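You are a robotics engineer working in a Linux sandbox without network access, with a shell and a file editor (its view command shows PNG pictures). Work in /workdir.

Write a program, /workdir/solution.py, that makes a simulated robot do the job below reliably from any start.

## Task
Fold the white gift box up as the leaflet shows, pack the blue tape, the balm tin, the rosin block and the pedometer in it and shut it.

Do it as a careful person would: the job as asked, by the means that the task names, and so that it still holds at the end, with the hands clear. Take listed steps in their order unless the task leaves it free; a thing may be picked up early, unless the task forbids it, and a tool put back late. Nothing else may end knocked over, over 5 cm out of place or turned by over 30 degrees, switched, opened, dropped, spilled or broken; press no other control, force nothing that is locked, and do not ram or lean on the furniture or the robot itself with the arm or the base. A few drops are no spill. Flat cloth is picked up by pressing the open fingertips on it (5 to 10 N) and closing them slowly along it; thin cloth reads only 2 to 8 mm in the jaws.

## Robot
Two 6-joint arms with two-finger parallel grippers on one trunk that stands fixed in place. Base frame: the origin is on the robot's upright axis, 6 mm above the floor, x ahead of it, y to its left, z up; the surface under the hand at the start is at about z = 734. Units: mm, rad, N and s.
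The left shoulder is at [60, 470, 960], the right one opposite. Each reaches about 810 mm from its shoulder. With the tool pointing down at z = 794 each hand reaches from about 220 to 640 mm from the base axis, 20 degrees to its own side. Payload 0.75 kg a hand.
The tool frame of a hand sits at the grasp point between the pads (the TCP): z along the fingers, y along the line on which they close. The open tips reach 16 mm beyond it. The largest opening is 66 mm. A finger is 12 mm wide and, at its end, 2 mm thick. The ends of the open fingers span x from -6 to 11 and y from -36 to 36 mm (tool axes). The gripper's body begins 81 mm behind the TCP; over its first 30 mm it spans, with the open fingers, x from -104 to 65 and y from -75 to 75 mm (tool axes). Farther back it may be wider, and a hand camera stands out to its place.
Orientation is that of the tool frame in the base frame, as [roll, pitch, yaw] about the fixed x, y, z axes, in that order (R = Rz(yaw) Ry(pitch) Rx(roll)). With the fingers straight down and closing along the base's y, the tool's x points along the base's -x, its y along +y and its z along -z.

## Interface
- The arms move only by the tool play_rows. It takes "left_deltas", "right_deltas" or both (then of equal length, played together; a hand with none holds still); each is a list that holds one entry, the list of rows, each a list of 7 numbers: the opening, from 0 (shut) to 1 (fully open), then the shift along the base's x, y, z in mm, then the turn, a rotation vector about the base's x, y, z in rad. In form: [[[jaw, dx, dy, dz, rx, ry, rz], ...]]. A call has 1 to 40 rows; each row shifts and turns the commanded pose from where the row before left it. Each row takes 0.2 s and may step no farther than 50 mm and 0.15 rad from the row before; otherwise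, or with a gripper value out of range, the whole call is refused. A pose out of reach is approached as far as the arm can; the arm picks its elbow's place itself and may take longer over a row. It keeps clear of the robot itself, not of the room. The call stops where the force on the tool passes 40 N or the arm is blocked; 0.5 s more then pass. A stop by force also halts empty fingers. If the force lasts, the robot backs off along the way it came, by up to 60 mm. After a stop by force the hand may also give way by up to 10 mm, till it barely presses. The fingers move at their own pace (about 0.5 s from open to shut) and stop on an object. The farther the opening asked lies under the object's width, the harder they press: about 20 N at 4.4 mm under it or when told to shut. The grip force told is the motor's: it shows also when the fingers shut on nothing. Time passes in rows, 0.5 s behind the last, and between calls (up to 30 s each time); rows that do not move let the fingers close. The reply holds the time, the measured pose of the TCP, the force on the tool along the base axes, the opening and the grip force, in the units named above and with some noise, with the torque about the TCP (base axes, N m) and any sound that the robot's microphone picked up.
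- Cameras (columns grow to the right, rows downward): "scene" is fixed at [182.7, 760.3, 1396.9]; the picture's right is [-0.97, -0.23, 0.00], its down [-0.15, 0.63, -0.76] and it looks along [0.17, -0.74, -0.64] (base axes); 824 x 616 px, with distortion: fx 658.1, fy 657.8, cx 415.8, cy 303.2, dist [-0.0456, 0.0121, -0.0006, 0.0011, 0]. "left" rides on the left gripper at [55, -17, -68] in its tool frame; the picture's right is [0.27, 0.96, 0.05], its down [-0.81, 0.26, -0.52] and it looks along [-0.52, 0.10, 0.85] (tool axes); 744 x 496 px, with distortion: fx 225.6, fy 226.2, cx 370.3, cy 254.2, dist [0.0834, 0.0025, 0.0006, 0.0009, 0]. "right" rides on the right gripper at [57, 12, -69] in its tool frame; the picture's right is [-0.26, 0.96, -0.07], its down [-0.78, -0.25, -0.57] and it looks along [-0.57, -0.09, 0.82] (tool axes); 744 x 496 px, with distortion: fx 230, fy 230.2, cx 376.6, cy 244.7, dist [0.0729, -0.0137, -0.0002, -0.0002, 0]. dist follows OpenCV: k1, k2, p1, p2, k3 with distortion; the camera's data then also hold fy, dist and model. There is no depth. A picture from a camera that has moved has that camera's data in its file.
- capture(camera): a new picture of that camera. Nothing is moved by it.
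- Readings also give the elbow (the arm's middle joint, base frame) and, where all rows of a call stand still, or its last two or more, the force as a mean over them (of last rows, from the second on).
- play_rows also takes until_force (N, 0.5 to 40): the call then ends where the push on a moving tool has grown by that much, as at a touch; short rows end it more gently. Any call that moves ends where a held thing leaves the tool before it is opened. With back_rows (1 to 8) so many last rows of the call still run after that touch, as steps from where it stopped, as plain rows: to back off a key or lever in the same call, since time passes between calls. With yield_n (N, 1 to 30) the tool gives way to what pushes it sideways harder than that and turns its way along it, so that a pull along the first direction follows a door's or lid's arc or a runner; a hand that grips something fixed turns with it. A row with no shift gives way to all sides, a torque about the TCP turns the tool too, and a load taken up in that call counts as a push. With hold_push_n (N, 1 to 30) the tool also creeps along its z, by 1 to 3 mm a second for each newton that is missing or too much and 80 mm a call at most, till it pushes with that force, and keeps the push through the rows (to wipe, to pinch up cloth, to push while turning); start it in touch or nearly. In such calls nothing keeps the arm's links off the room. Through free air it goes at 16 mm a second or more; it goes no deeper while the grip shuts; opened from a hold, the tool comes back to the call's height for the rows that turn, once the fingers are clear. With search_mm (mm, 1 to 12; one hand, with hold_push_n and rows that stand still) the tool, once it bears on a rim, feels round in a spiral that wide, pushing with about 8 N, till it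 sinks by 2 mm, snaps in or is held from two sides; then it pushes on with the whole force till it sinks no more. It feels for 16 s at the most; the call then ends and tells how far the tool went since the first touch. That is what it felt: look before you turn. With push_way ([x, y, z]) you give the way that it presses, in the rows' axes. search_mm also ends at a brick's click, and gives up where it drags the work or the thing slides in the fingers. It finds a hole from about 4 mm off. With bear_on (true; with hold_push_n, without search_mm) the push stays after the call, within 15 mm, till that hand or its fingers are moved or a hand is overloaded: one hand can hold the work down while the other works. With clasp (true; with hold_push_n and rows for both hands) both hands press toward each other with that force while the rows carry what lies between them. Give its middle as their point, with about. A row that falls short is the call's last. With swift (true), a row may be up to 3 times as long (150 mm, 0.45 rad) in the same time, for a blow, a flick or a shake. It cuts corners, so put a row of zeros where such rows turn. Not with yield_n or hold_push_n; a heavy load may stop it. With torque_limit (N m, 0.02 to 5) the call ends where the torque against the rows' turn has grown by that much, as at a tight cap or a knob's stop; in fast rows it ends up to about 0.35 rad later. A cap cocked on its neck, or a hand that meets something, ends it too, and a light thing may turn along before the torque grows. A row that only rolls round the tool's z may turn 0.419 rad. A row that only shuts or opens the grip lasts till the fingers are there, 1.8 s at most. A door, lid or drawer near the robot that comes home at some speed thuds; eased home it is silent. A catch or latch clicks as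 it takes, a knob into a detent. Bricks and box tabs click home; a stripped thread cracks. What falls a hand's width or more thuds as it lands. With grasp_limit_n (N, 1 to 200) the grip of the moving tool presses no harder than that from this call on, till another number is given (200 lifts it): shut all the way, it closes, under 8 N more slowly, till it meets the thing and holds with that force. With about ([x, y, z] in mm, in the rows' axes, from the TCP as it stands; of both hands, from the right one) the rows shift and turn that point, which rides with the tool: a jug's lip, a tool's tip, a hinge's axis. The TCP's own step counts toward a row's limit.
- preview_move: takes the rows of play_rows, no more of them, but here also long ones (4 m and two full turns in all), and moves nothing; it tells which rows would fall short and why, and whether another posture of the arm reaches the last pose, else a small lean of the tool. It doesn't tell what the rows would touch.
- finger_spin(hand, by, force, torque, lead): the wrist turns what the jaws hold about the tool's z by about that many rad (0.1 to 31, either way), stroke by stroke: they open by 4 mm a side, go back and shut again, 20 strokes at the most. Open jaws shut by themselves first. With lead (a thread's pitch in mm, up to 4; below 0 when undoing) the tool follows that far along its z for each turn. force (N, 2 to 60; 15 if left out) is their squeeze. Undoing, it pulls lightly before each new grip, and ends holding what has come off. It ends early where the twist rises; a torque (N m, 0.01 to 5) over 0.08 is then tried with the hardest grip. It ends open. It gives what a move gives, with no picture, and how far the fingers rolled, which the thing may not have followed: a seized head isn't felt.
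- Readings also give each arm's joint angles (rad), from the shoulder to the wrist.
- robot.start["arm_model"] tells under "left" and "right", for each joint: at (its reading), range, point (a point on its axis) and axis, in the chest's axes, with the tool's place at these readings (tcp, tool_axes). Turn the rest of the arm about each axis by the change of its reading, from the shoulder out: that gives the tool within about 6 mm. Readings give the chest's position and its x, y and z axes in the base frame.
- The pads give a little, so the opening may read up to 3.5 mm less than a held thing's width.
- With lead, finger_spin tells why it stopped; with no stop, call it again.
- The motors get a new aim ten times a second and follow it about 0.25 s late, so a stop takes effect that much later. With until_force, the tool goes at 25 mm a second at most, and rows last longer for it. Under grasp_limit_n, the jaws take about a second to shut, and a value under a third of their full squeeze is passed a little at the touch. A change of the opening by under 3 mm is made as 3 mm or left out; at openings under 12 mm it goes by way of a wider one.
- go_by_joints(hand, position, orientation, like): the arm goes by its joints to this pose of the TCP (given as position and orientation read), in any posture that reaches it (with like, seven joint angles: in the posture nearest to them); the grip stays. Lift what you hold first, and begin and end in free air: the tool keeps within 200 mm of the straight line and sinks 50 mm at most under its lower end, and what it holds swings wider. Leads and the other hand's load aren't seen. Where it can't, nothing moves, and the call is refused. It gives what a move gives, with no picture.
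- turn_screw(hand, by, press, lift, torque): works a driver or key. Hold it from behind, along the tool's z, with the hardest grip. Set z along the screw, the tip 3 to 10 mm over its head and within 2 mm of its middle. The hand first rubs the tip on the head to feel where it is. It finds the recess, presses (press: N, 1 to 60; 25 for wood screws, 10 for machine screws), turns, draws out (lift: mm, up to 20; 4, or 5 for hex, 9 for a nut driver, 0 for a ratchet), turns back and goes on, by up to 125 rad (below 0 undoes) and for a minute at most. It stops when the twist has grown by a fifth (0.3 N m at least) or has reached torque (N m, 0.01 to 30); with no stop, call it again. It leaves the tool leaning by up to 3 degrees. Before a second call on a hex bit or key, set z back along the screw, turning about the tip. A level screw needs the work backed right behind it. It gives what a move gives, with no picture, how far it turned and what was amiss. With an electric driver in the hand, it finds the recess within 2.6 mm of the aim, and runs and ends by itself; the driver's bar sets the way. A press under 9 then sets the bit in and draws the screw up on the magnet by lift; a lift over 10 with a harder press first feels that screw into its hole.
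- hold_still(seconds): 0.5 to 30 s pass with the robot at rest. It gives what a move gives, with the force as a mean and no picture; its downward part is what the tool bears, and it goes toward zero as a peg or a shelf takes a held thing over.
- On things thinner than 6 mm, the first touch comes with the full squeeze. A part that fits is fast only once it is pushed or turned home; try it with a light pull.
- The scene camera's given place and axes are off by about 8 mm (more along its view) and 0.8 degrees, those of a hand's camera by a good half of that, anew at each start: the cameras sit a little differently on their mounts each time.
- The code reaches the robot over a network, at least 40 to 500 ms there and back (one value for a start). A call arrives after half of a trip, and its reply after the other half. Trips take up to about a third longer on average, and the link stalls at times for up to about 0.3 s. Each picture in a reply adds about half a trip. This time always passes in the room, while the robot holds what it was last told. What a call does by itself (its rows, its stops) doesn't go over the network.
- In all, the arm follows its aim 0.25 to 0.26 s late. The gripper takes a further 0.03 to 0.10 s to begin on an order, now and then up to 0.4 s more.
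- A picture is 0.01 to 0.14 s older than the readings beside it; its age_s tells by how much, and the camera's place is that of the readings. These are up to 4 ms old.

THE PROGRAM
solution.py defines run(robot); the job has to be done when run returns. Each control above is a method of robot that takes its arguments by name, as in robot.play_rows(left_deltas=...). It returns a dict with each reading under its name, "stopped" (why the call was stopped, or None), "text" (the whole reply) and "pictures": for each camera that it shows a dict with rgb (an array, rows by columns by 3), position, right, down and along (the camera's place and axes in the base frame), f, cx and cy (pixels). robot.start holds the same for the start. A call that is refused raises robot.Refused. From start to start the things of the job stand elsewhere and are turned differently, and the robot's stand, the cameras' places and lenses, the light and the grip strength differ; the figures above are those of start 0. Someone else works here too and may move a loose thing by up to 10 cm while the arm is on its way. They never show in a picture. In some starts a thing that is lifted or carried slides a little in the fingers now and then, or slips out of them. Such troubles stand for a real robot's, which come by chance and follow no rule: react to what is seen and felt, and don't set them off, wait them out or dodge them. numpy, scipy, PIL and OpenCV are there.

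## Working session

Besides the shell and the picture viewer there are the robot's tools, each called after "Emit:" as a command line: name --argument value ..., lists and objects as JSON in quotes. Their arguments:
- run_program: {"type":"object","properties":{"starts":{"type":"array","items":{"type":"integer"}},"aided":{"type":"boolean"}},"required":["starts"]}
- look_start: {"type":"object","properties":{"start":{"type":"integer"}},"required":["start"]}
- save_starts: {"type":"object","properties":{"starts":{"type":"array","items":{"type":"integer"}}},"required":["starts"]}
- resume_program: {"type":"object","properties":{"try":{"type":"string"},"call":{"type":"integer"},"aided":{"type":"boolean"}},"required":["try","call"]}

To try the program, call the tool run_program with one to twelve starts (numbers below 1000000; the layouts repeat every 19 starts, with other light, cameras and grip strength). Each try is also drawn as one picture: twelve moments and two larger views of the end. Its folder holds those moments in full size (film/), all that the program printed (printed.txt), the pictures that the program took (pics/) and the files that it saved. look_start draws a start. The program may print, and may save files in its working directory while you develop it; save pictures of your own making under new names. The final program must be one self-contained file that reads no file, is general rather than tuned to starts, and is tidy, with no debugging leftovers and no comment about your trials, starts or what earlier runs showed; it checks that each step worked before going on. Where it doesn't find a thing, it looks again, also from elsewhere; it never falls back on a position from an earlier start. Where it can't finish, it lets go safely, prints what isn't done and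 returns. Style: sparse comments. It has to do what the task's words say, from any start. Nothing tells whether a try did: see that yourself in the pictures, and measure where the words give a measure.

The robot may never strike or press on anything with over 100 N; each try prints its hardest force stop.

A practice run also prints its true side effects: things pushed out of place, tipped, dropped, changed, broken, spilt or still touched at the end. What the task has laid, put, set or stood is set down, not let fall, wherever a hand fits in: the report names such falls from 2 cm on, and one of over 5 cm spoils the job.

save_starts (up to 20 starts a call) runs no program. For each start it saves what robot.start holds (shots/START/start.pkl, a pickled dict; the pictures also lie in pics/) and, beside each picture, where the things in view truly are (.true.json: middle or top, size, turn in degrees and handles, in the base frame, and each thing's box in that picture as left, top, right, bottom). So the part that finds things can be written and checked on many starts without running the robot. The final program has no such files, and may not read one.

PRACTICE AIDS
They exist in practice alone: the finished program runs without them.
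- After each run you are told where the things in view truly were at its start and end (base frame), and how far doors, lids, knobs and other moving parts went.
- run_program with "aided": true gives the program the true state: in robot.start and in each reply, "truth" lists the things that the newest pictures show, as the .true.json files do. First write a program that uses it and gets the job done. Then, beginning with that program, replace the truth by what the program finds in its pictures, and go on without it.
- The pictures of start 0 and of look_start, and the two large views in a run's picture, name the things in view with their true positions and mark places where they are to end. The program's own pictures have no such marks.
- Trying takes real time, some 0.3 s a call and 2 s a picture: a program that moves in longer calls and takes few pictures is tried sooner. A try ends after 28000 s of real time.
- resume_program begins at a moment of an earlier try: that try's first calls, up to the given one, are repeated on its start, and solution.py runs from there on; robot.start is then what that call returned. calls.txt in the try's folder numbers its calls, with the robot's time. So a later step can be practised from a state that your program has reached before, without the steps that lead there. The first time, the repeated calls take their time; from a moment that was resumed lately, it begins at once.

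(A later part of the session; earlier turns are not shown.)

```bash
cd /workdir && awk '/######## shut/{f=1} f' runs/061_start5/log.txt | cut -c1-200 | head -34; cat dev/build.py; cat dev/exp.py 2>/dev/null | head -30; cat dev/lib.py
```

```text
#707 ######## shut
#707 >> [407,15,19 c0.5]
#707 0s
#712 see (407,15,19) Ls=89 Rs=90 Lf=90 Rf=90 Lb=82 Rb=99 F=89 T=89 I=90 B=24 lid=12 Lw=89 Rw=88 flap=73 0.0s
#712 ===== closings cost 0.54 | l j2 0.11 room 26 [0,15] | r j1 0.39 room 97 [0,0,28] | apart 71
#714   glance (407,15,19) Ls=89 Rs=90 Lf=90 Rf=90 Lb=82 Rb=97 F=89 T=89 I=90 B=24 lid=12 Lw=89 Rw=88 flap=73 0.0s
#715         r(0,-102,41.2)e(0,-0,-0)w0F(-1,-1,0)5
#716         r(2,-95,41.2)e(2,-1,-0)w0F(-0,0,-0)18
#717         r(2,-95,41.2)e(2,-0,-0)w0F(-0,0,-0)17
#718         l(-1,151,164.7)e(-1,104,96)w0F(-108,-272,-247)12 r(2,-95,41.2)e(2,-0,-0)w0F(-0,0,-0)17
#719         l(-1,50,67.9)e(-1,3,-1)w0F(-1,-2,-4)16 r(2,-95,41.1)e(2,-1,-0)w0F(-0,-0,0)17
#720         l(-1,50,67.7)e(-1,3,-1)w0F(-1,-2,-4)17 r(-0,-86,111.6)e(-0,-1,0)w0F(0,1,-0)17
#721         l(-2,52,64.7)e(-2,5,-4)w0F(-1,-1,-5)7 r(0,-83,102.3)e(0,-2,-1)w0F(1,1,-0)17
#722         l(-2,51,62.1)e(-2,5,-6)w0F(-1,-2,-4)17 r(3,-78,96.0)e(3,-1,2)w0F(1,5,-2)18
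#723         l(-2,51,57.7)e(-2,6,-7)w0F(-0,1,-2)18 r(4,-76,84.4)e(4,-0,3)w0F(0,4,-2)6
#724         l(-2,50,57.1)e(-2,6,-4)w0F(-0,-2,-5)23 r(9,-75,81.6)e(9,1,14)w0F(1,4,-9)13
#725         l(-2,47,52.6)e(-2,4,-5)w0F(-0,-1,-4)19 r(6,-78,59.6)e(6,-0,6)w0F(0,3,-4)7
#726         l(-2,46,52.9)e(-2,4,-5)w0F(-0,-1,-4)16 r(-0,-106,68.4)e(-0,-0,-1)w0F(1,-0,0)14
#727         l(-2,44,51.8)e(-2,3,2)w0F(0,-1,-11)25 r(-0,-106,68.4)e(-0,-0,-1)w0F(1,-0,0)15
#729         l(-2,44,51.6)e(-2,2,1)w0F(0,-1,-11)21 r(1,-106,108.9)e(1,-1,-0)w0F(-0,0,0)9
#731         l(-3,41,106.6)e(-3,-1,-4)w0F(1,1,3)8
#737 see (410,7,19) Ls=89 Rs=90 Lf=90 Rf=90 Lb=86 Rb=97 F=89 T=89 I=90 B=88 lid=52 Lw=89 Rw=88 flap=58 0.0s
#742 see (410,7,19) Ls=89 Rs=90 Lf=90 Rf=90 Lb=86 Rb=97 F=89 T=89 I=90 B=88 lid=52 Lw=89 Rw=88 flap=58 0.0s
#742 ===== bend cost 57.98 | l j1 -0.46 room -0 [180,60] | r j1 0.30 room 45 [(0,-30),-45,(35,50)] | apart -29
#742 >> !#742 no room!
#742 trial > fold > <lambda> > _
#747 see (410,7,19) Ls=89 Rs=90 Lf=90 Rf=90 Lb=86 Rb=97 F=89 T=89 I=90 B=88 lid=52 Lw=89 Rw=88 flap=58 0.0s
#747 ===== bend cost 57.27 | l j1 -0.48 room -0 [180,60] | r j1 0.30 room 43 [(0,-30),45,(35,50)] | apart -18
#747 >> !#747 no room!
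#747 trial > fold > <lambda> > _
#752 see (410,7,19) Ls=89 Rs=90 Lf=90 Rf=90 Lb=86 Rb=97 F=89 T=89 I=90 B=88 lid=52 Lw=89 Rw=88 flap=58 0.0s
#752 ===== closings cost 0.00 | l j1 0.40 room 149 [0,0] | r j1 0.36 room 63 [0,0,45] | apart 22
#754   glance (410,7,19) Ls=89 Rs=90 Lf=90 Rf=90 Lb=86 Rb=97 F=89 T=89 I=90 B=88 lid=52 Lw=89 Rw=88 flap=58 0.0s
#755         r(-1,-100,39.6)e(-1,0,-0)w0F(1,1,-0)14
import sys, glob, base64, zlib, os
a=sys.argv[1:]
src=''.join(open(f).read() for f in sorted(glob.glob('/workdir/src/*.py')))
if a[:1]!=['final']:
    o=dict(x.split('=') for x in a); st='None'
    if 'from' in o:
        run,n=o['from'].split(':'); st=repr(base64.b64encode(open(f'/workdir/runs/{run}/ck_{n}.pkl','rb').read())); print('resume',f'runs/{run}','call',n)
    src+=f'\nSTATE={st}\nOPT={o!r}\n'+open('/workdir/dev/harness.py').read()
    if 'exp' in o: src+=open('/workdir/dev/exp.py').read()
compile(src,'solution.py','exec')
open('/workdir/solution.py','w').write(src)
def e1(j):
    views=[View(p,dict(zip(HANDS,j.arms)).get(n)) for n,p in j.robot.start['pictures'].items()]
    look=j.look
    j.look=lambda arm=None:(views.append(look(arm)),views[-1])[1]
    j.find_blank()
    for arm in j.arms:
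        ok=[]
        for T in j.viewpoints(arm,6):
            j.goto(arm,T,OPEN); ok.append(int(j.sight_blank(arm)))
        for spin in (120,-30):
            j.goto(arm,tool((350,250*arm.side,j.table+290),spin*arm.side),OPEN); ok.append(int(j.sight_blank(arm)))
        print(ok,arm.offset*1000,arm.mount)
    j.look()
    print(j.survey.z,j.survey.places,np.sqrt(np.mean(j.survey.misses**2)))
    del j.look
    pickle.dump(dict(box=j.box.place,views=[dict(rgb=cv2.imencode('.png',v.rgb.round().astype(np.uint8))[1],focal=v.focal,centre=v.centre,dist=v.dist,name=v.arm.name if v.arm else 'scene',camera=j.survey.camera(v.arm,v.q if v.arm else None)) for v in views]),open('views.pkl','wb'))
    arm=j.right
    def tray():
        t=[t for t in j.robot.capture(camera='right').get('truth',[dict(name='tray',centre=(330,-230,0),yaw=0,tilt=0)]) if 'tray' in t['name']][0]; print(t['centre'],t['yaw'],t['tilt']); return level(*t['centre'][:2],j.table,rad(t['yaw']))
    if 'MOCK' not in globals() and tray()[1,3]<-120: return
    for d in (-150,120):
        T=tray(); way=Y*np.sign(d); u=way@T[:3,:3]; tips=[]
        for s in (-22,22):
            line=np.cross(u,Z)*s-np.arange(150)[:,None]*u
            tips.append(apply(T,line[(abs(line[:,:2])<(85,100)).all(1)][-1]))
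        a=tips[1]-tips[0]; p=np.mean(tips,0)+Z*4
        o=j.choose([Option(arm,[(tool(p+way*k,deg(np.arctan2(a[1],a[0]))+sp)@pose(rot(Y*rad(l))),norm(a)) for k in (-18,abs(d)-6)],(l/60)**2) for sp in (90,-90) for l in (0,-15,15)])
        j.approach(arm,*o.stops[0],50,0); j.work(arm,o.stops[1],step=6); j.work(arm,shift(*(-way*10))@arm.target); j.leave(arm,120)
    tray()
import glob, pickle, numpy as np
exec(''.join(open(f).read() for f in sorted(glob.glob('/workdir/src/*.py'))))
np.set_printoptions(precision=1,suppress=True,linewidth=200)
def start(s): return pickle.load(open(f'/workdir/shots/{s}/start.pkl','rb'))
import json
def truth(s):
    tr={}
    for f in glob.glob(f'/workdir/shots/{s}/pics/*.true.json'):
        for t in json.load(open(f))['things']: tr[t['name']]=t
    tr.setdefault('gift goods tray',dict(centre=[503,-223,tr['white gift box']['centre'][2]+4],yaw=0))
    return tr
def views(run):
    d=pickle.load(open(f'/workdir/runs/{run}/views.pkl','rb')); o=[]
    for v in d['views']:
        w=View.__new__(View); w.__dict__.update(v); w.rgb=cv2.imdecode(v['rgb'],1).astype(np.float32); w.red=w.rgb[...,0]; o.append(w)
    return d['box'],o
def calibrated(run):
    B,vs=views(run); col={}
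    for v in vs:
        a,b=(v.at(v.rgb,apply(B,BLANK[0]+BLANK[2]*o)) for o in (-8,12)); lit=(a[:,0]>1.15*b[:,0])&(b[:,1]>70)
        col.setdefault(v.name,[]).extend(zip(a[lit],b[lit]))
    for v in vs: p=np.array(col[v.name]); v.calibrate(v.camera,*np.median(p/p[...,1:2],0))
    return B,vs
def drawmap(t,extra=()):
    im=np.zeros((*t.SIZE,3),np.uint8); im[t.to_edge>0]=(90,160,90); im[t.to_things<0]=(220,220,220)
    px=lambda P:np.int32((P[:,:2]-t.CORNER)/t.CELL)[:,::-1].copy()
    if t.tray is not None: cv2.polylines(im,[px(apply(t.tray,rim(TRAY,12,0)[0]))],True,(0,255,255))
    for P in extra: cv2.polylines(im,[px(P)],True,(0,0,255))
    return im[::-1,::-1]
OUT=np.insert(np.array(HALF_OUTLINE),2,0,1); OUT=np.vstack([OUT,OUT[::-1]*(-1,1,1)])
import io, zlib, os
def load_ck(f):
    class Up(pickle.Unpickler):
        def persistent_load(s,k): return None if k=='spy' else globals()[k]
    return Up(io.BytesIO(zlib.decompress(open(f,'rb').read()))).load()[0]
def table_of(s):
    fs=[f for f in glob.glob('/workdir/runs/*/ck_[0-9]*.pkl') if int(f.split('start')[1].split('/')[0])%19==s%19]
    if fs: return load_ck(max(fs)).table
    B,vs=calibrated(f'060_start{s}'); return Table(vs,B)
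```

```bash
cd /workdir && awk '/######## fold_back/{f=1} f' runs/061_start6/log.txt | cut -c1-170 | head -120
```

```text
#361 ######## fold_back
#361 >> [400,55,12 c1.8]
#361 8s
#361 ===== pinches cost 0.00 | r j1 0.16 room 89 [0,0]
#363   glance (332,80,15) Ls=90 Rs=89 Lf=90 Rf=90 Lb=-24 Rb=-13 F=90 T=80 I=99 B=-3 0.0s
#364         r(1,-83,37.1)e(1,0,1)w36F(-0,0,-1)6
#365         r(-1,-83,27.6)e(-1,0,-0)w36F(0,0,0)4
#366         r(-1,-83,26.8)e(-1,0,-1)w8F(-1,-0,1)11
#367         r(55,-125,28.4)e(0,0,0)w8F(-0,-1,0)24
#368         r(57,-124,33.2)e(3,1,4)w36F(1,1,-4)19
#369         r(56,-125,81.6)e(1,-0,-1)w36F(0,0,0)8
#374 see (401,53,12) Ls=90 Rs=89 Lf=90 Rf=90 Lb=-24 Rb=-13 F=90 T=80 I=99 B=-4 lid=3 0.0s
#378 see (401,53,12) Ls=90 Rs=89 Lf=90 Rf=90 Lb=-24 Rb=-13 F=90 T=80 I=99 B=-4 lid=3 0.0s
#378 ===== fold_ear cost 0.21 | l j4 0.19 room 13 [-90,17,0] | r j1 0.19 room 50 [(0,-40),0,(35,50)] | apart 20
#380   glance (401,53,12) Ls=90 Rs=89 Lf=90 Rf=90 Lb=-24 Rb=-13 F=90 T=80 I=99 B=-4 lid=3 0.0s
#381         r(7,-31,30.3)e(4,5,16)w0F(1,2,-9)20
#382         r(8,-30,29.8)e(5,5,15)w0F(-0,-1,-8)16
#383         r(8,-30,29.9)e(5,5,15)w0F(0,-0,-8)16
#384         r(8,-30,29.7)e(4,5,15)w0F(-0,-1,-8)21
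#385         r(9,-26,29.2)e(6,10,25)w0F(1,1,-31)4
#385    [ stopped in row 11 (right hand): the force on the tool passed its limit at 42 N (the readings are from after the stop); the commanded pose is now the m ]
#385 >> !#385 a move was cut short (stopped in row 11 (right hand): the force on the tool!
#385 trial > fold > stroke > hold > work > move > play > send
#386         r(9,-26,29.2)e(0,0,0)w0F(0,-0,0)4
#387         r(9,-27,65.8)e(-1,-1,-8)w0F(1,-0,4)9
#394 see (403,53,12) Ls=90 Rs=90 Lf=90 Rf=90 Lb=-24 Rb=-13 F=90 T=95 I=85 B=-3 lid=3 0.0s
#394 ===== fold_ear cost 0.16 | l j4 0.20 room 16 [-90,17,0] | r j1 0.19 room 50 [(0,-40),0,(35,50)] | apart 20
#396   glance (403,53,12) Ls=90 Rs=90 Lf=90 Rf=90 Lb=-24 Rb=-13 F=90 T=95 I=85 B=-3 lid=3 0.0s
#397         r(7,-30,28.3)e(4,5,14)w0F(1,2,-8)20
#398         r(7,-30,28.3)e(4,6,14)w0F(1,1,-8)18
#399         r(7,-30,28.4)e(4,6,14)w0F(1,0,-7)24
#400         r(8,-30,28.5)e(4,6,14)w0F(-0,-2,-7)24
#401         r(9,-26,29.6)e(6,10,25)w0F(1,-0,-31)4
#401    [ stopped in row 11 (right hand): the force on the tool passed its limit at 48 N (the readings are from after the stop); the commanded pose is now the m ]
#401 >> !#401 a move was cut short (stopped in row 11 (right hand): the force on the tool!
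#401 trial > fold > stroke > hold > work > move > play > send
#402         r(9,-26,29.6)e(-0,-0,0)w0F(-0,-0,0)4
#403         r(9,-27,67.4)e(0,-2,-6)w0F(1,2,2)8
#409 see (406,52,12) Ls=90 Rs=90 Lf=90 Rf=90 Lb=-24 Rb=-13 F=90 T=95 I=85 B=-3 lid=2 0.0s
#409 ===== fold_ear cost 0.19 | l j4 0.10 room 19 [90,25,0] | r j1 0.24 room 66 [(0,-40),0,(20,0)] | apart 25
#411   glance (406,52,12) Ls=90 Rs=90 Lf=90 Rf=90 Lb=-24 Rb=-13 F=90 T=95 I=85 B=-3 lid=2 0.0s
#412         r(1,-40,6.4)e(-3,-4,-7)w0F(-1,2,3)18
#413         r(2,-38,6.5)e(-2,-2,-7)w0F(-2,-0,5)5
#414         r(2,-37,8.0)e(-2,-0,-6)w0F(-2,-3,5)12
#415         r(1,-37,7.9)e(-3,-0,-6)w0F(-0,-3,4)8
#416         r(2,-38,4.6)e(-2,-2,1)w0F(2,3,-22)26
#417         r(2,-38,4.5)e(-3,-2,1)w0F(3,3,-23)26
#418   glance (404,50,13) Ls=90 Rs=90 Lf=90 Rf=90 Lb=-24 Rb=-13 F=89 T=95 I=85 0.0s
#419         l(-97,114,21.3)e(-0,-0,1)w36F(1,-0,-2)6 r(4,-36,4.4)e(-3,-2,1)w0F(3,3,-22)26
#420         l(-17,78,10.2)e(20,31,4)w36F(-48,-67,-27)12 r(4,-37,4.4)e(-3,-2,1)w0F(3,4,-23)28
#421         l(-34,46,7.7)e(2,-0,1)w36F(-1,0,-1)13 r(4,-37,4.4)e(-3,-2,1)w0F(3,4,-23)26
#423         l(-23,114,71.5)e(1,1,-1)w36F(-1,-1,1)10 r(3,-37,4.5)e(-3,-2,1)w0F(3,3,-23)27
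#425         r(4,-35,59.5)e(-3,-0,-4)w0F(-0,-1,3)8
#430 see (400,43,13) Ls=90 Rs=90 Lf=90 Rf=90 Lb=89 Rb=-13 F=89 T=95 I=84 B=-3 0.0s
#430 ===== fold_ear cost 0.33 | l j5 0.16 room 11 [90,17,1] | r j1 0.18 room 73 [(0,-40),0,(20,50)] | apart 17
#432   glance (400,43,13) Ls=90 Rs=90 Lf=90 Rf=90 Lb=89 Rb=-13 F=89 T=95 I=84 B=-3 0.0s
#433         r(2,-36,12.2)e(-1,-1,-1)w0F(1,1,-0)17
#434         r(4,-34,8.2)e(1,1,5)w0F(0,1,-22)27
#435         r(3,-34,7.9)e(0,1,5)w0F(0,2,-22)27
#436   glance (399,40,13) Ls=90 Rs=90 Lf=90 Rf=90 Lb=89 Rb=-13 F=89 T=95 I=84 B=-10 0.0s
#437         l(91,121,21.1)e(1,0,1)w36F(0,-1,-1)6 r(4,-32,7.9)e(0,1,5)w0F(0,2,-22)28
#438         l(19,80,8.7)e(-17,33,2)w36F(86,56,-27)15 r(-0,-33,5.8)e(-4,-0,3)w0F(1,3,-22)27
#439         l(35,47,7.6)e(-2,-0,1)w36F(3,0,-2)15 r(-1,-33,4.5)e(-5,-1,1)w0F(1,3,-21)26
#441         l(23,114,70.7)e(-0,1,-2)w36F(-1,0,2)9 r(-1,-33,4.2)e(-5,-1,1)w0F(1,2,-21)27
#443         r(3,-32,60.5)e(-1,0,-3)w0F(0,0,1)7
#448 see (392,27,17) Ls=90 Rs=90 Lf=90 Rf=90 Lb=89 Rb=94 F=89 T=95 I=84 B=-4 0.0s
#448 ===== pinches cost 0.00 | r j1 0.16 room 89 [0,0]
#450   glance (392,27,17) Ls=90 Rs=90 Lf=90 Rf=90 Lb=89 Rb=94 F=89 T=95 I=84 B=-4 0.0s
#451         r(-0,-84,35.1)e(-1,-1,-1)w36F(-1,-0,2)6
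#452         r(-3,-85,24.4)e(-3,-2,-4)w36F(0,0,3)13
#453         r(-3,-85,24.3)e(-3,-2,-4)w8F(-0,1,3)9
#454         r(9,-59,27.1)e(-1,-0,-1)w8F(-0,0,1)23
#455         r(9,-58,28.7)e(-0,0,-0)w36F(0,0,-0)14
#456         r(9,-58,81.4)e(-0,0,-2)w36F(-1,-0,1)8
#461 see (402,54,12) Ls=90 Rs=90 Lf=90 Rf=90 Lb=89 Rb=94 F=89 T=92 I=87 B=-4 lid=3 0.0s
#461 ===== tip_up cost 0.03 | r j1 0.17 room 54 [(-81.5,-20,14),-90,(-35,0)] | l j4 0.42 room 73 [(0,103),0,(20,-50)] | apart 18
#463   glance (403,54,12) Ls=90 Rs=90 Lf=90 Rf=90 Lb=89 Rb=94 F=89 T=92 I=87 B=-4 lid=3 0.0s
#464         l(4,97,14.8)e(2,-0,2)w0F(-2,-2,-2)5
#465         l(3,96,14.5)e(1,-1,1)w0F(0,2,-0)4
#466         l(2,97,13.5)e(1,-0,0)w0F(-0,-1,-1)5
#467         l(2,99,3.4)e(0,1,0)w0F(-0,-1,-20)21
#468         l(2,99,3.3)e(0,1,0)w0F(-0,-1,-20)24
#469   glance (402,54,12) Ls=90 Rs=90 Lf=90 Rf=90 Lb=89 Rb=94 F=89 T=92 I=87 0.0s
#470         l(3,98,3.3)e(0,1,0)w0F(-0,-1,-20)23 r(-82,-21,20.4)e(-0,-1,-2)w30F(-0,1,1)12
#471         l(3,98,3.3)e(0,1,0)w0F(-0,-1,-20)22 r(-82,-20,22.6)e(-1,0,1)w30F(0,-0,-1)17
#472         l(3,98,3.3)e(0,1,0)w0F(-0,-1,-20)23 r(-82,-21,12.8)e(-1,-1,-1)w30F(-0,-1,1)13
#473         l(2,98,3.3)e(-0,1,0)w0F(-0,-0,-19)24 r(-81,-20,13.0)e(1,-0,-1)w2F(-0,-2,1)11
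#474         l(2,98,3.3)e(-0,1,0)w0F(-0,-1,-20)24 r(-81,8,73.9)e(1,-4,-3)w2F(0,2,3)31
#476         l(2,98,3.3)e(-0,1,0)w0F(-0,-1,-20)26 r(-81,-10,48.6)e(1,-2,-3)w2F(-1,0,2)23
#477         l(1,97,71.2)e(-1,0,-2)w0F(1,3,3)9 r(-81,-8,50.7)e(1,-0,-0)w2F(-0,-0,1)19
#479         r(-82,-20,13.1)e(-0,-0,-1)w2F(0,1,0)6
#480         r(-82,-21,13.3)e(-0,-1,-2)w30F(0,1,0)13
#481         r(-81,-21,63.0)e(1,-1,-1)w30F(-0,1,0)7
#486 see (399,54,12) Ls=90 Rs=90 Lf=90 Rf=90 Lb=89 Rb=93 F=89 T=92 I=87 0.0s
#486 ===== tip_up cost 0.07 | r j1 0.14 room 52 [(-81.5,-20,14),90,(-35,0)] | l j4 0.40 room 53 [(0,103),45,(20,-50)] | apart 14
#488   glance (399,54,12) Ls=90 Rs=90 Lf=90 Rf=90 Lb=89 Rb=93 F=89 T=92 I=87 0.0s
#489         l(-1,101,12.5)e(1,-0,0)w0F(-1,-1,-0)6
#490         l(-2,103,1.6)e(-1,1,-1)w0F(0,0,-18)19
#491         l(-2,103,1.5)e(-1,1,-1)w0F(0,1,-18)21
#492   glance (399,55,12) Ls=90 Rs=90 Lf=90 Rf=90 Lb=89 Rb=93 F=89 T=92 I=87 0.0s
#493         l(-2,102,1.5)e(-1,1,-1)w0F(0,1,-18)21 r(-82,-20,22.4)e(-0,-0,0)w30F(1,1,-1)11
#494         l(-2,102,1.5)e(-1,1,-1)w0F(0,1,-18)19 r(-82,-20,13.1)e(-1,0,-1)w30F(0,-2,1)13
#495         l(-3,102,1.5)e(-1,1,-1)w0F(0,-0,-19)19 r(-81,-19,13.4)e(0,1,-1)w2F(-1,-2,2)16
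#496         l(-2,103,1.2)e(-1,2,-1)w0F(-0,-1,-19)24 r(-82,11,75.5)e(-0,-8,-9)w2F(-3,2,8)39
#498         l(-3,103,1.3)e(-1,2,-1)w0F(-0,-1,-19)24 r(-82,-7,49.9)e(-1,-2,-7)w2F(-1,0,4)26
#499         l(-1,101,71.2)e(0,0,-1)w0F(1,1,0)10 r(-82,-5,56.0)e(-1,0,-1)w2F(1,-1,0)19
#501         r(-82,-19,14.1)e(-1,1,0)w2F(0,-0,1)6
#502         r(-83,-20,15.0)e(-1,0,0)w30F(0,-0,-0)17
#503         r(-81,-20,64.7)e(0,-0,1)w30F(1,2,-1)8
#508 see (395,55,12) Ls=89 Rs=90 Lf=90 Rf=90 Lb=89 Rb=93 F=89 T=92 I=87 B=2 0.0s
#508 ===== tip_up cost 0.11 | r j1 0.21 room 52 [(-81.5,-10,14),90,(-35,-8)] | l j4 0.40 room 73 [(0,103),0,(20,-50)] | apart 18
#510   glance (395,55,12) Ls=89 Rs=90 Lf=90 Rf=90 Lb=89 Rb=93 F=89 T=92 I=87 B=2 0.0s
#511         l(3,96,14.9)e(2,-1,2)w0F(1,4,-0)7
#512         l(1,98,13.5)e(-1,0,0)w0F(1,0,-1)6
#513         l(1,98,3.2)e(-0,0,-0)w0F(0,2,-18)25
#514         l(1,98,3.2)e(-0,0,-0)w0F(0,2,-18)25
#515   glance (394,56,12) Ls=89 Rs=90 Lf=90 Rf=90 Lb=89 Rb=93 F=89 T=92 I=87 0.0s
#516         l(2,97,3.2)e(-0,0,-0)w0F(0,2,-18)25 r(-81,-10,20.7)e(0,-0,-1)w30F(0,-3,1)10
#517         l(2,97,3.2)e(-0,0,-0)w0F(0,2,-18)26 r(-81,-10,13.9)e(0,0,-0)w30F(0,0,0)14
#518         l(1,97,3.2)e(-1,0,-0)w0F(1,2,-18)22 r(-80,-9,13.7)e(1,1,-0)w2F(-1,-1,2)8
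```

```bash
cd /workdir && grep -E "see|=====|>>" runs/061_start6/log.txt | cut -c1-170 | head -48; echo; awk '/#518 /{f=1} f' runs/061_start6/log.txt | cut -c1-170 | head -12; grep -A16 "tip_up" runs/061_start0/log.txt | tail -18 | cut -c1-150
```

```text
#14 ===== touch cost 0.00 | l j1 0.50 room 48 [0,0,0,(0,0)]
#42 ===== touch cost 0.06 | r j1 0.23 room 37 [0,-50,0,(20,50)]
#58 >> [362,80,17 c4.5]
#58 >> [362,80,17 c4.5]
#62 see (307,102,-35)  0.0s
#62 ===== holds cost 0.03 | l j4 0.42 room 53 [(0,160),0,(0,0)] | r j1 0.18 room 34 [(40,-110),0,(20,50)] | apart 96
#80 see (360,93,2)  0.0s
#80 ===== holds cost 0.00 | l j4 0.42 room 67 [(0,160),0,(0,0)] | r j1 0.29 room 66 [(-40,-110),0,(0,0)] | apart 61
#100 see (368,81,12)  0.0s
#100 ===== holds cost 0.00 | l j4 0.42 room 67 [(0,160),0,(0,0)] | r j1 0.29 room 89 [(-40,-110),0,(0,0)] | apart 82
#118 see (364,83,15)  0.0s
#132 ===== touch cost 0.00 | l j1 0.38 room 89 [0,0,0,(0,0)]
#154 ===== touch cost 0.00 | r j1 0.17 room 89 [0,-110,0,(0,0)]
#167 see (365,82,15)  0.0s
#167 ===== start_side cost 0.62 | l j1 0.18 room 7 [90,0] | r j1 0.24 room 34 [(-89,0),45,(20,50)] | apart 30
#189 see (362,77,16) Ls=10 0.0s
#189 ===== start_side cost 0.81 | r j4 0.35 room 7 [90,-25] | l j1 0.25 room 36 [(89,0),0,(0,0)] | apart 30
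#211 see (358,85,15) Ls=23 Rs=9 0.0s
#211 ===== fold_side cost 1.87 | r j4 0.21 room 3 [-90,-40,-25] | l j4 0.45 room 73 [(0,20),0,(20,-50)] | apart 21
#231 see (356,89,15) Ls=90 Rs=9 Lf=-24 Lb=-24 0.0s
#231 ===== fold_side cost 0.83 | l j4 0.25 room 15 [-90,-40,-25] | r j1 0.17 room 73 [(-20,-40),0,(20,50)] | apart 18
#251 see (350,82,16) Ls=90 Rs=87 Lf=-24 Rf=-13 Lb=-24 Rb=-13 0.0s
#251 ===== fold_ear cost 0.03 | r j1 0.16 room 21 [-90,25,0] | l j4 0.41 room 73 [(0,40),0,(20,-50)] | apart 31
#272 see (346,86,16) Ls=85 Rs=87 Lf=88 Rf=-13 Lb=-24 Rb=-13 0.0s
#272 ===== fold_ear cost 0.78 | r j1 0.03 room 34 [-90,35,1] | l j1 0.51 room 75 [(0,40),135,(0,0)] | apart 16
#293 see (345,88,16) Ls=85 Rs=80 Lf=87 Rf=85 Lb=-24 Rb=-13 0.0s
#293 ===== straighten_side cost 0.07 | l j4 0.45 room 66 [-90,-15,-25] | r j1 0.29 room 71 [(-20,-40),-45,(20,0)] | apart 18
#312 see (340,80,17) Ls=85 Rs=87 Lf=87 Rf=85 Lb=-24 Rb=-13 0.0s
#312 ===== tip_up cost 0.05 | l j1 0.25 room 73 [(82.5,50,25),90,(20,-15)] | r j4 0.38 room 75 [(0,-103),-135,(20,0)] | apart 20
#335 see (339,76,16) Ls=88 Rs=88 Lf=87 Rf=85 Lb=-24 Rb=-13 F=20 B=-12 0.0s
#335 ===== roll_front cost 0.42 | r j1 0.11 room 38 [-90,0] | l j4 0.37 room 73 [(0,60),0,(20,-50)] | apart 12
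#361 see (332,80,15) Ls=90 Rs=89 Lf=90 Rf=90 Lb=-24 Rb=-13 F=90 T=80 I=99 B=-3 0.0s
#361 >> [400,55,12 c1.8]
#361 ===== pinches cost 0.00 | r j1 0.16 room 89 [0,0]
#374 see (401,53,12) Ls=90 Rs=89 Lf=90 Rf=90 Lb=-24 Rb=-13 F=90 T=80 I=99 B=-4 lid=3 0.0s
#378 see (401,53,12) Ls=90 Rs=89 Lf=90 Rf=90 Lb=-24 Rb=-13 F=90 T=80 I=99 B=-4 lid=3 0.0s
#378 ===== fold_ear cost 0.21 | l j4 0.19 room 13 [-90,17,0] | r j1 0.19 room 50 [(0,-40),0,(35,50)] | apart 20
#385 >> !#385 a move was cut short (stopped in row 11 (right hand): the force on the tool!
#394 see (403,53,12) Ls=90 Rs=90 Lf=90 Rf=90 Lb=-24 Rb=-13 F=90 T=95 I=85 B=-3 lid=3 0.0s
#394 ===== fold_ear cost 0.16 | l j4 0.20 room 16 [-90,17,0] | r j1 0.19 room 50 [(0,-40),0,(35,50)] | apart 20
#401 >> !#401 a move was cut short (stopped in row 11 (right hand): the force on the tool!
#409 see (406,52,12) Ls=90 Rs=90 Lf=90 Rf=90 Lb=-24 Rb=-13 F=90 T=95 I=85 B=-3 lid=2 0.0s
#409 ===== fold_ear cost 0.19 | l j4 0.10 room 19 [90,25,0] | r j1 0.24 room 66 [(0,-40),0,(20,0)] | apart 25
#430 see (400,43,13) Ls=90 Rs=90 Lf=90 Rf=90 Lb=89 Rb=-13 F=89 T=95 I=84 B=-3 0.0s
#430 ===== fold_ear cost 0.33 | l j5 0.16 room 11 [90,17,1] | r j1 0.18 room 73 [(0,-40),0,(20,50)] | apart 17
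#448 see (392,27,17) Ls=90 Rs=90 Lf=90 Rf=90 Lb=89 Rb=94 F=89 T=95 I=84 B=-4 0.0s
#448 ===== pinches cost 0.00 | r j1 0.16 room 89 [0,0]
#461 see (402,54,12) Ls=90 Rs=90 Lf=90 Rf=90 Lb=89 Rb=94 F=89 T=92 I=87 B=-4 lid=3 0.0s

#518         l(1,97,3.2)e(-1,0,-0)w0F(1,2,-18)22 r(-80,-9,13.7)e(1,1,-0)w2F(-1,-1,2)8
#519         l(2,98,3.5)e(-1,2,0)w0F(1,0,-20)2 r(-82,22,69.8)e(-0,-14,-13)w2F(-4,1,11)20
#519    [ stopped in row 18 (right hand): the force on the tool passed its limit at 40 N (the readings are from after the stop); the commanded pose is now the m ]
#520         l(2,98,3.6)e(-0,-0,0)w0F(1,1,0)3 r(-82,-12,60.2)e(-0,-2,-4)w30F(1,1,2)8
#520 >> !#520 a move was cut short (stopped in row 18 (right hand): the force on the tool!
#520 trial > fold > stroke > perform > work > move > play > send
#521         l(2,98,3.7)e(0,-0,0)w0F(-0,-0,-0)14 r(-82,-12,60.3)e(-0,-2,-4)w30F(1,1,2)8
#522         l(2,100,69.3)e(0,2,-4)w0F(-2,-1,4)9 r(-82,-12,60.3)e(-0,-2,-4)w30F(1,1,2)8
#524         r(-82,-13,56.3)e(-1,-1,-4)w42F(0,1,2)12
#525         r(-82,-15,71.3)e(0,-2,-2)w42F(-0,2,1)8
#530 see (391,57,11) Ls=90 Rs=90 Lf=90 Rf=90 Lb=89 Rb=93 F=89 T=92 I=87 0.0s
#530 ===== tip_up cost 0.11 | r j1 0.20 room 52 [(-81.5,-20,14),90,(-35,-8)] | l j4 0.40 room 73 [(0,103),0,(20,-50)] | apart 22
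--
#455 ===== tip_up cost 0.03 | r j1 0.22 room 54 [(-81.5,-20,14),-90,(-35,0)] | l j4 0.46 room 73 [(0,103),0,(20,-50)] | apart 17
#457   glance (410,35,10) Ls=90 Rs=90 Lf=90 Rf=90 Lb=88 Rb=98 F=89 T=93 I=86 0.0s
#458         l(3,98,12.7)e(1,1,-1)w0F(-0,-0,1)8
#459         l(2,99,3.0)e(0,1,-0)w0F(-0,1,-19)21
#460         l(2,99,3.0)e(0,1,-0)w0F(0,-0,-19)22
#461   glance (409,36,9) Ls=90 Rs=90 Lf=90 Rf=90 Lb=88 Rb=98 F=89 T=93 I=86 0.0s
#462         l(2,98,3.0)e(0,1,-0)w0F(-0,-0,-19)22 r(-81,-21,22.0)e(0,-0,-0)w30F(-0,0,-0)13
#463         l(2,98,3.0)e(0,1,-0)w0F(-0,-0,-19)22 r(-82,-20,13.0)e(-0,-0,-1)w30F(-1,-3,2)14
#464         l(2,98,3.0)e(-0,2,-0)w0F(0,-1,-20)22 r(-82,-20,12.8)e(-0,-0,-1)w2F(-0,-1,1)15
#465         l(2,99,3.0)e(-0,2,-0)w0F(0,-1,-20)23 r(-82,10,75.3)e(-0,-1,-1)w2F(-0,1,3)31
#467         l(2,99,3.0)e(-0,2,-0)w0F(0,-1,-20)23 r(-82,-8,50.7)e(-0,-0,-0)w2F(1,2,-1)20
#468         l(3,99,72.3)e(1,2,-1)w0F(-1,-3,-0)9 r(-82,-8,50.8)e(-0,-0,-0)w2F(1,1,-0)21
#470         r(-82,-19,14.6)e(-0,1,1)w2F(0,0,-0)6
#471         r(-82,-21,13.2)e(-1,-1,-2)w30F(-1,-1,1)17
#472         r(-82,-21,61.8)e(-1,-1,-2)w30F(-0,-1,2)9
#478 see (408,37,10) Ls=90 Rs=90 Lf=90 Rf=90 Lb=87 Rb=98 F=89 T=93 I=86 B=10 0.0s
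#478 ===== raise_lid cost 1.36 | l j2 0.20 room 64 [35,90,0] | r j1 0.16 room 77 [(0,-30),-90,(20,50)] | apart 28
```

```bash
cd /workdir && for s in 14 18; do grep -E "see|=====|>>|calibrated" runs/061_start$s/log.txt | cut -c1-200 | head -24; echo; done; grep -E "see.* F=[12]" runs/061_start{0,5,13}/log.txt
```

```text
#13 ===== touch cost 0.00 | l j1 0.30 room 89 [0,0,0,(0,0)]
#22 calibrated left 6 7 [  3.1  -3.6  -1.6 -32.8   4.   26.8] [ 1.4 -5.5  2. ] z 733.9 rms 0.47 [[404.   84.    0.5]]
#39 ===== touch cost 0.00 | r j1 0.18 room 89 [-40,-160,0,(0,0)]
#51 calibrated right 6 12 [ 10.6 -12.   11.7 -19.6   2.8 -25.6] [ 7.6  1.9 -2.1] z 734.9 rms 0.61 [[404.6  84.9   0.5]]
#55 >> [382,90,8 c3.0]
#55 >> [382,90,8 c2.8]
#59 see (405,85,27)  0.0s
#59 ===== holds cost 0.03 | l j4 0.45 room 84 [(0,160),0,(0,0)] | r j4 0.32 room 66 [(-40,-110),0,(20,0)] | apart 106
#81 see (400,87,16)  0.0s
#81 ===== holds cost 0.00 | l j4 0.36 room 89 [(0,220),0,(0,0)] | r j1 0.17 room 89 [(-40,-110),0,(0,0)] | apart 148
#103 see (394,89,12)  0.0s
#103 ===== holds cost 0.00 | l j4 0.38 room 89 [(0,220),0,(0,0)] | r j1 0.20 room 89 [(-40,-110),0,(0,0)] | apart 158
#124 see (391,92,11)  0.0s
#138 ===== touch cost 0.00 | l j1 0.45 room 89 [0,50,0,(0,0)]
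#150 calibrated left 6 18 [  5.2  -6.2   0.2 -32.6   4.6  27.3] [ 1.3 -5.3  2. ] z 734.7 rms 0.59 [[404.6  85.    0.5]
#164 ===== touch cost 0.00 | r j1 0.20 room 89 [0,-160,0,(0,0)]
#174 calibrated right 6 24 [  8.  -10.9  10.3 -18.5   3.  -29.2] [ 7.8  2.1 -1.7] z 734.6 rms 0.72 [[405.4  84.9   0.5]
#178 see (395,92,11)  0.0s
#178 ===== start_side cost 0.44 | l j1 0.06 room 50 [90,0] | r j1 0.23 room 36 [(-89,0),0,(20,0)] | apart 34
#204 see (389,85,12) Ls=8 0.0s
#204 ===== start_side cost 9.01 | r j2 -0.10 room 20 [90,0] | l j1 0.17 room 83 [(89,0),0,(0,0)] | apart 17
#204 >> !#204 no room!
#208 see (389,85,12) Ls=8 0.0s
#208 ===== start_side cost 9.01 | r j2 -0.10 room 20 [90,0] | l j1 0.17 room 83 [(89,0),0,(0,0)] | apart 17

#16 ===== touch cost 0.00 | l j1 0.26 room 89 [0,0,0,(0,0)]
#25 calibrated left 6 7 [ -0.   -1.9   4.7   3.6  14.  -36.6] [6.  2.7 1.3] z 745.2 rms 0.37 [[471.8 126.5  -0.1]]
#41 ===== touch cost 0.03 | r j1 0.13 room 89 [-40,-160,0,(0,0)]
#50 calibrated right 6 13 [  0.5   1.3   0.7  -7.3  27.4 -51.7] [-0.7  0.2 -0.1] z 745.0 rms 0.39 [[471.  125.4  -0.1]]
#54 >> [402,90,8 c5.6]
#54 >> [402,90,8 c4.4]
#58 see (471,125,-3)  0.0s
#58 ===== holds cost 0.03 | l j1 0.48 room 89 [(0,160),0,(0,0)] | r j1 0.18 room 73 [(0,-160),0,(20,-50)] | apart 110
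#78 see (411,94,6)  0.0s
#93 ===== touch cost 0.00 | l j1 0.19 room 89 [0,-50,0,(0,0)]
#104 calibrated left 6 19 [ -2.4  -1.2   4.2   3.5  14.3 -36.7] [6.  2.6 1.2] z 745.1 rms 0.36 [[471.  125.4  -0.1]
#117 ===== touch cost 0.00 | r j1 0.22 room 89 [0,-160,0,(0,0)]
#126 calibrated right 6 25 [  0.9   0.8   2.6  -7.7  25.3 -51.2] [-0.7  0.2 -0.1] z 744.8 rms 0.38 [[470.9 125.4  -0.1]
#130 see (412,94,6)  0.0s
#130 ===== start_side cost 10.42 | l j2 -0.12 room 89 [90,0] | r j1 0.20 room 52 [(-89,0),0,(20,0)] | apart 37
#130 >> !#130 no room!
#134 see (412,94,6)  0.0s
#134 ===== start_side cost 10.42 | l j2 -0.12 room 89 [90,0] | r j1 0.20 room 52 [(-89,0),0,(20,0)] | apart 37
#134 >> !#134 no room!
#138 see (412,94,6)  0.0s
#138 ===== start_side cost 10.42 | l j2 -0.12 room 89 [90,0] | r j1 0.20 room 52 [(-89,0),0,(20,0)] | apart 37
#138 >> !#138 no room!
#142 see (412,94,6)  0.0s
#142 ===== start_side cost 10.42 | l j2 -0.12 room 89 [90,0] | r j1 0.20 room 52 [(-89,0),0,(20,0)] | apart 37

runs/061_start0/log.txt:#357 see (380,74,11) Ls=84 Rs=87 Lf=86 Rf=86 Lb=-22 Rb=-12 F=22 0.0s
runs/061_start5/log.txt:#371 see (380,76,12) Ls=85 Rs=86 Lf=85 Rf=85 Lb=-23 Rb=-10 F=20 0.0s
runs/061_start13/log.txt:#366 see (358,82,10) Ls=88 Rs=86 Lf=85 Rf=83 Lb=-17 Rb=-9 F=22 0.0s
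```

```bash
cd /workdir && awk '/######## pack/{f=1} f' runs/061_start13/log.txt | cut -c1-170 | head -40; ls runs/061_start13/pics | tail -12; grep -c . runs/061_start13/calls.txt
```

```text
#588 ######## pack
#590     rosin block 505,-333,20 507,-334,757,21,0
#590     balm tin 509,-213,-0 511,-215,757,97,0
#590     blue tape False 428,-214,757,57,0
#590     pedometer 426,-290,39 428,-292,756,-141,0
#592     blue tape 424,-213,0 428,-214,757,57,0
#592 >> [378,26,22 c0.2]
#592 0s
#597 see (378,26,22) Ls=90 Rs=90 Lf=90 Rf=90 Lb=88 Rb=96 F=89 T=93 I=86 B=24 lid=12 Lw=89 Rw=88 flap=73 0.0s
#599     rosin block 506,-333,20 507,-334,757,21,0
#599     balm tin 509,-213,-0 511,-215,757,97,0
#599     blue tape False 428,-214,757,57,0
#599     pedometer 426,-290,39 428,-292,756,-141,0
#601     blue tape 425,-213,-0 428,-214,757,57,0
#601 ===== transfers cost 0.18 | r j1 0.17 room 49 [90,35,180]
#603     rosin block 504,-333,21 507,-334,757,21,0
#604         r(-15,-379,9.8)e(0,1,0)w61F(1,-2,-1)12
#605         r(-14,-379,9.3)e(2,1,-0)w44F(-0,-0,-0)6
#606         r(-15,-379,45.9)e(0,1,0)w44F(0,-1,-1)18
#607         r(34,34,74.1)e(-1,-1,-0)w44F(0,1,-0)18
#608         r(36,37,22.1)e(1,2,4)w44F(1,-0,-2)7
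#609         r(34,34,17.9)e(-1,-1,-1)w44F(-1,0,0)5
#610         r(35,35,18.0)e(-0,0,-0)w44F(2,1,-1)23
#611         r(35,36,10.7)e(0,1,2)w44F(2,1,-2)21
#612         r(35,36,10.3)e(0,1,1)w55F(2,0,-1)23
#613         r(34,36,75.6)e(-1,1,-4)w55F(-2,-0,2)9
#616     rosin block False 403,73,756,112,0
#618     rosin block False 403,73,756,112,0
#620     rosin block False 403,73,756,112,0
#622     rosin block False 403,73,756,112,0
#624     rosin block False 403,73,756,112,0
#626     rosin block False 403,73,756,112,0
#628     rosin block False 403,73,756,112,0
#630     rosin block False 403,73,756,112,0
#630 >> FAIL #630 pack:1695>check_goods:1680>find_goods:1135 Failed('the rosin block was not found')
675_right.json
675_right.png
677_right.json
677_right.png
679_right.json
679_right.png
681_right.json
681_right.png
684_right.json
684_right.png
686_right.json
686_right.png
630
```

```bash
cd /workdir && cat tmp/crop.py; ls runs/061_start13/pics/*.png | tail -10; python3 tmp/crop.py tmp/a.png 2 1.6 150,20,600,330 $(ls runs/061_start13/pics/*.png | tail -8 | head -4)
```

```text
import cv2, numpy as np, sys
out=sys.argv[1]; cols=int(sys.argv[2]); sc=float(sys.argv[3]); x0,y0,x1,y1=map(int,sys.argv[4].split(',')); fs=sys.argv[5:]
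o=[]
for f in fs:
    c=cv2.resize(cv2.imread(f)[y0:y1,x0:x1],None,fx=sc,fy=sc,interpolation=cv2.INTER_CUBIC if sc>1 else cv2.INTER_AREA)
    c=(255*(c/255.)**0.7).astype(np.uint8)
    cv2.putText(c,f.split('/')[-1][:-4],(3,15),0,0.5,(0,0,255),1); o.append(c)
while len(o)%cols: o.append(o[0]*0)
cv2.imwrite(out,np.vstack([np.hstack(o[i:i+cols]) for i in range(0,len(o),cols)]))
runs/061_start13/pics/656_right.png
runs/061_start13/pics/658_right.png
runs/061_start13/pics/671_right.png
runs/061_start13/pics/673_right.png
runs/061_start13/pics/675_right.png
runs/061_start13/pics/677_right.png
runs/061_start13/pics/679_right.png
runs/061_start13/pics/681_right.png
runs/061_start13/pics/684_right.png
runs/061_start13/pics/686_right.png
```

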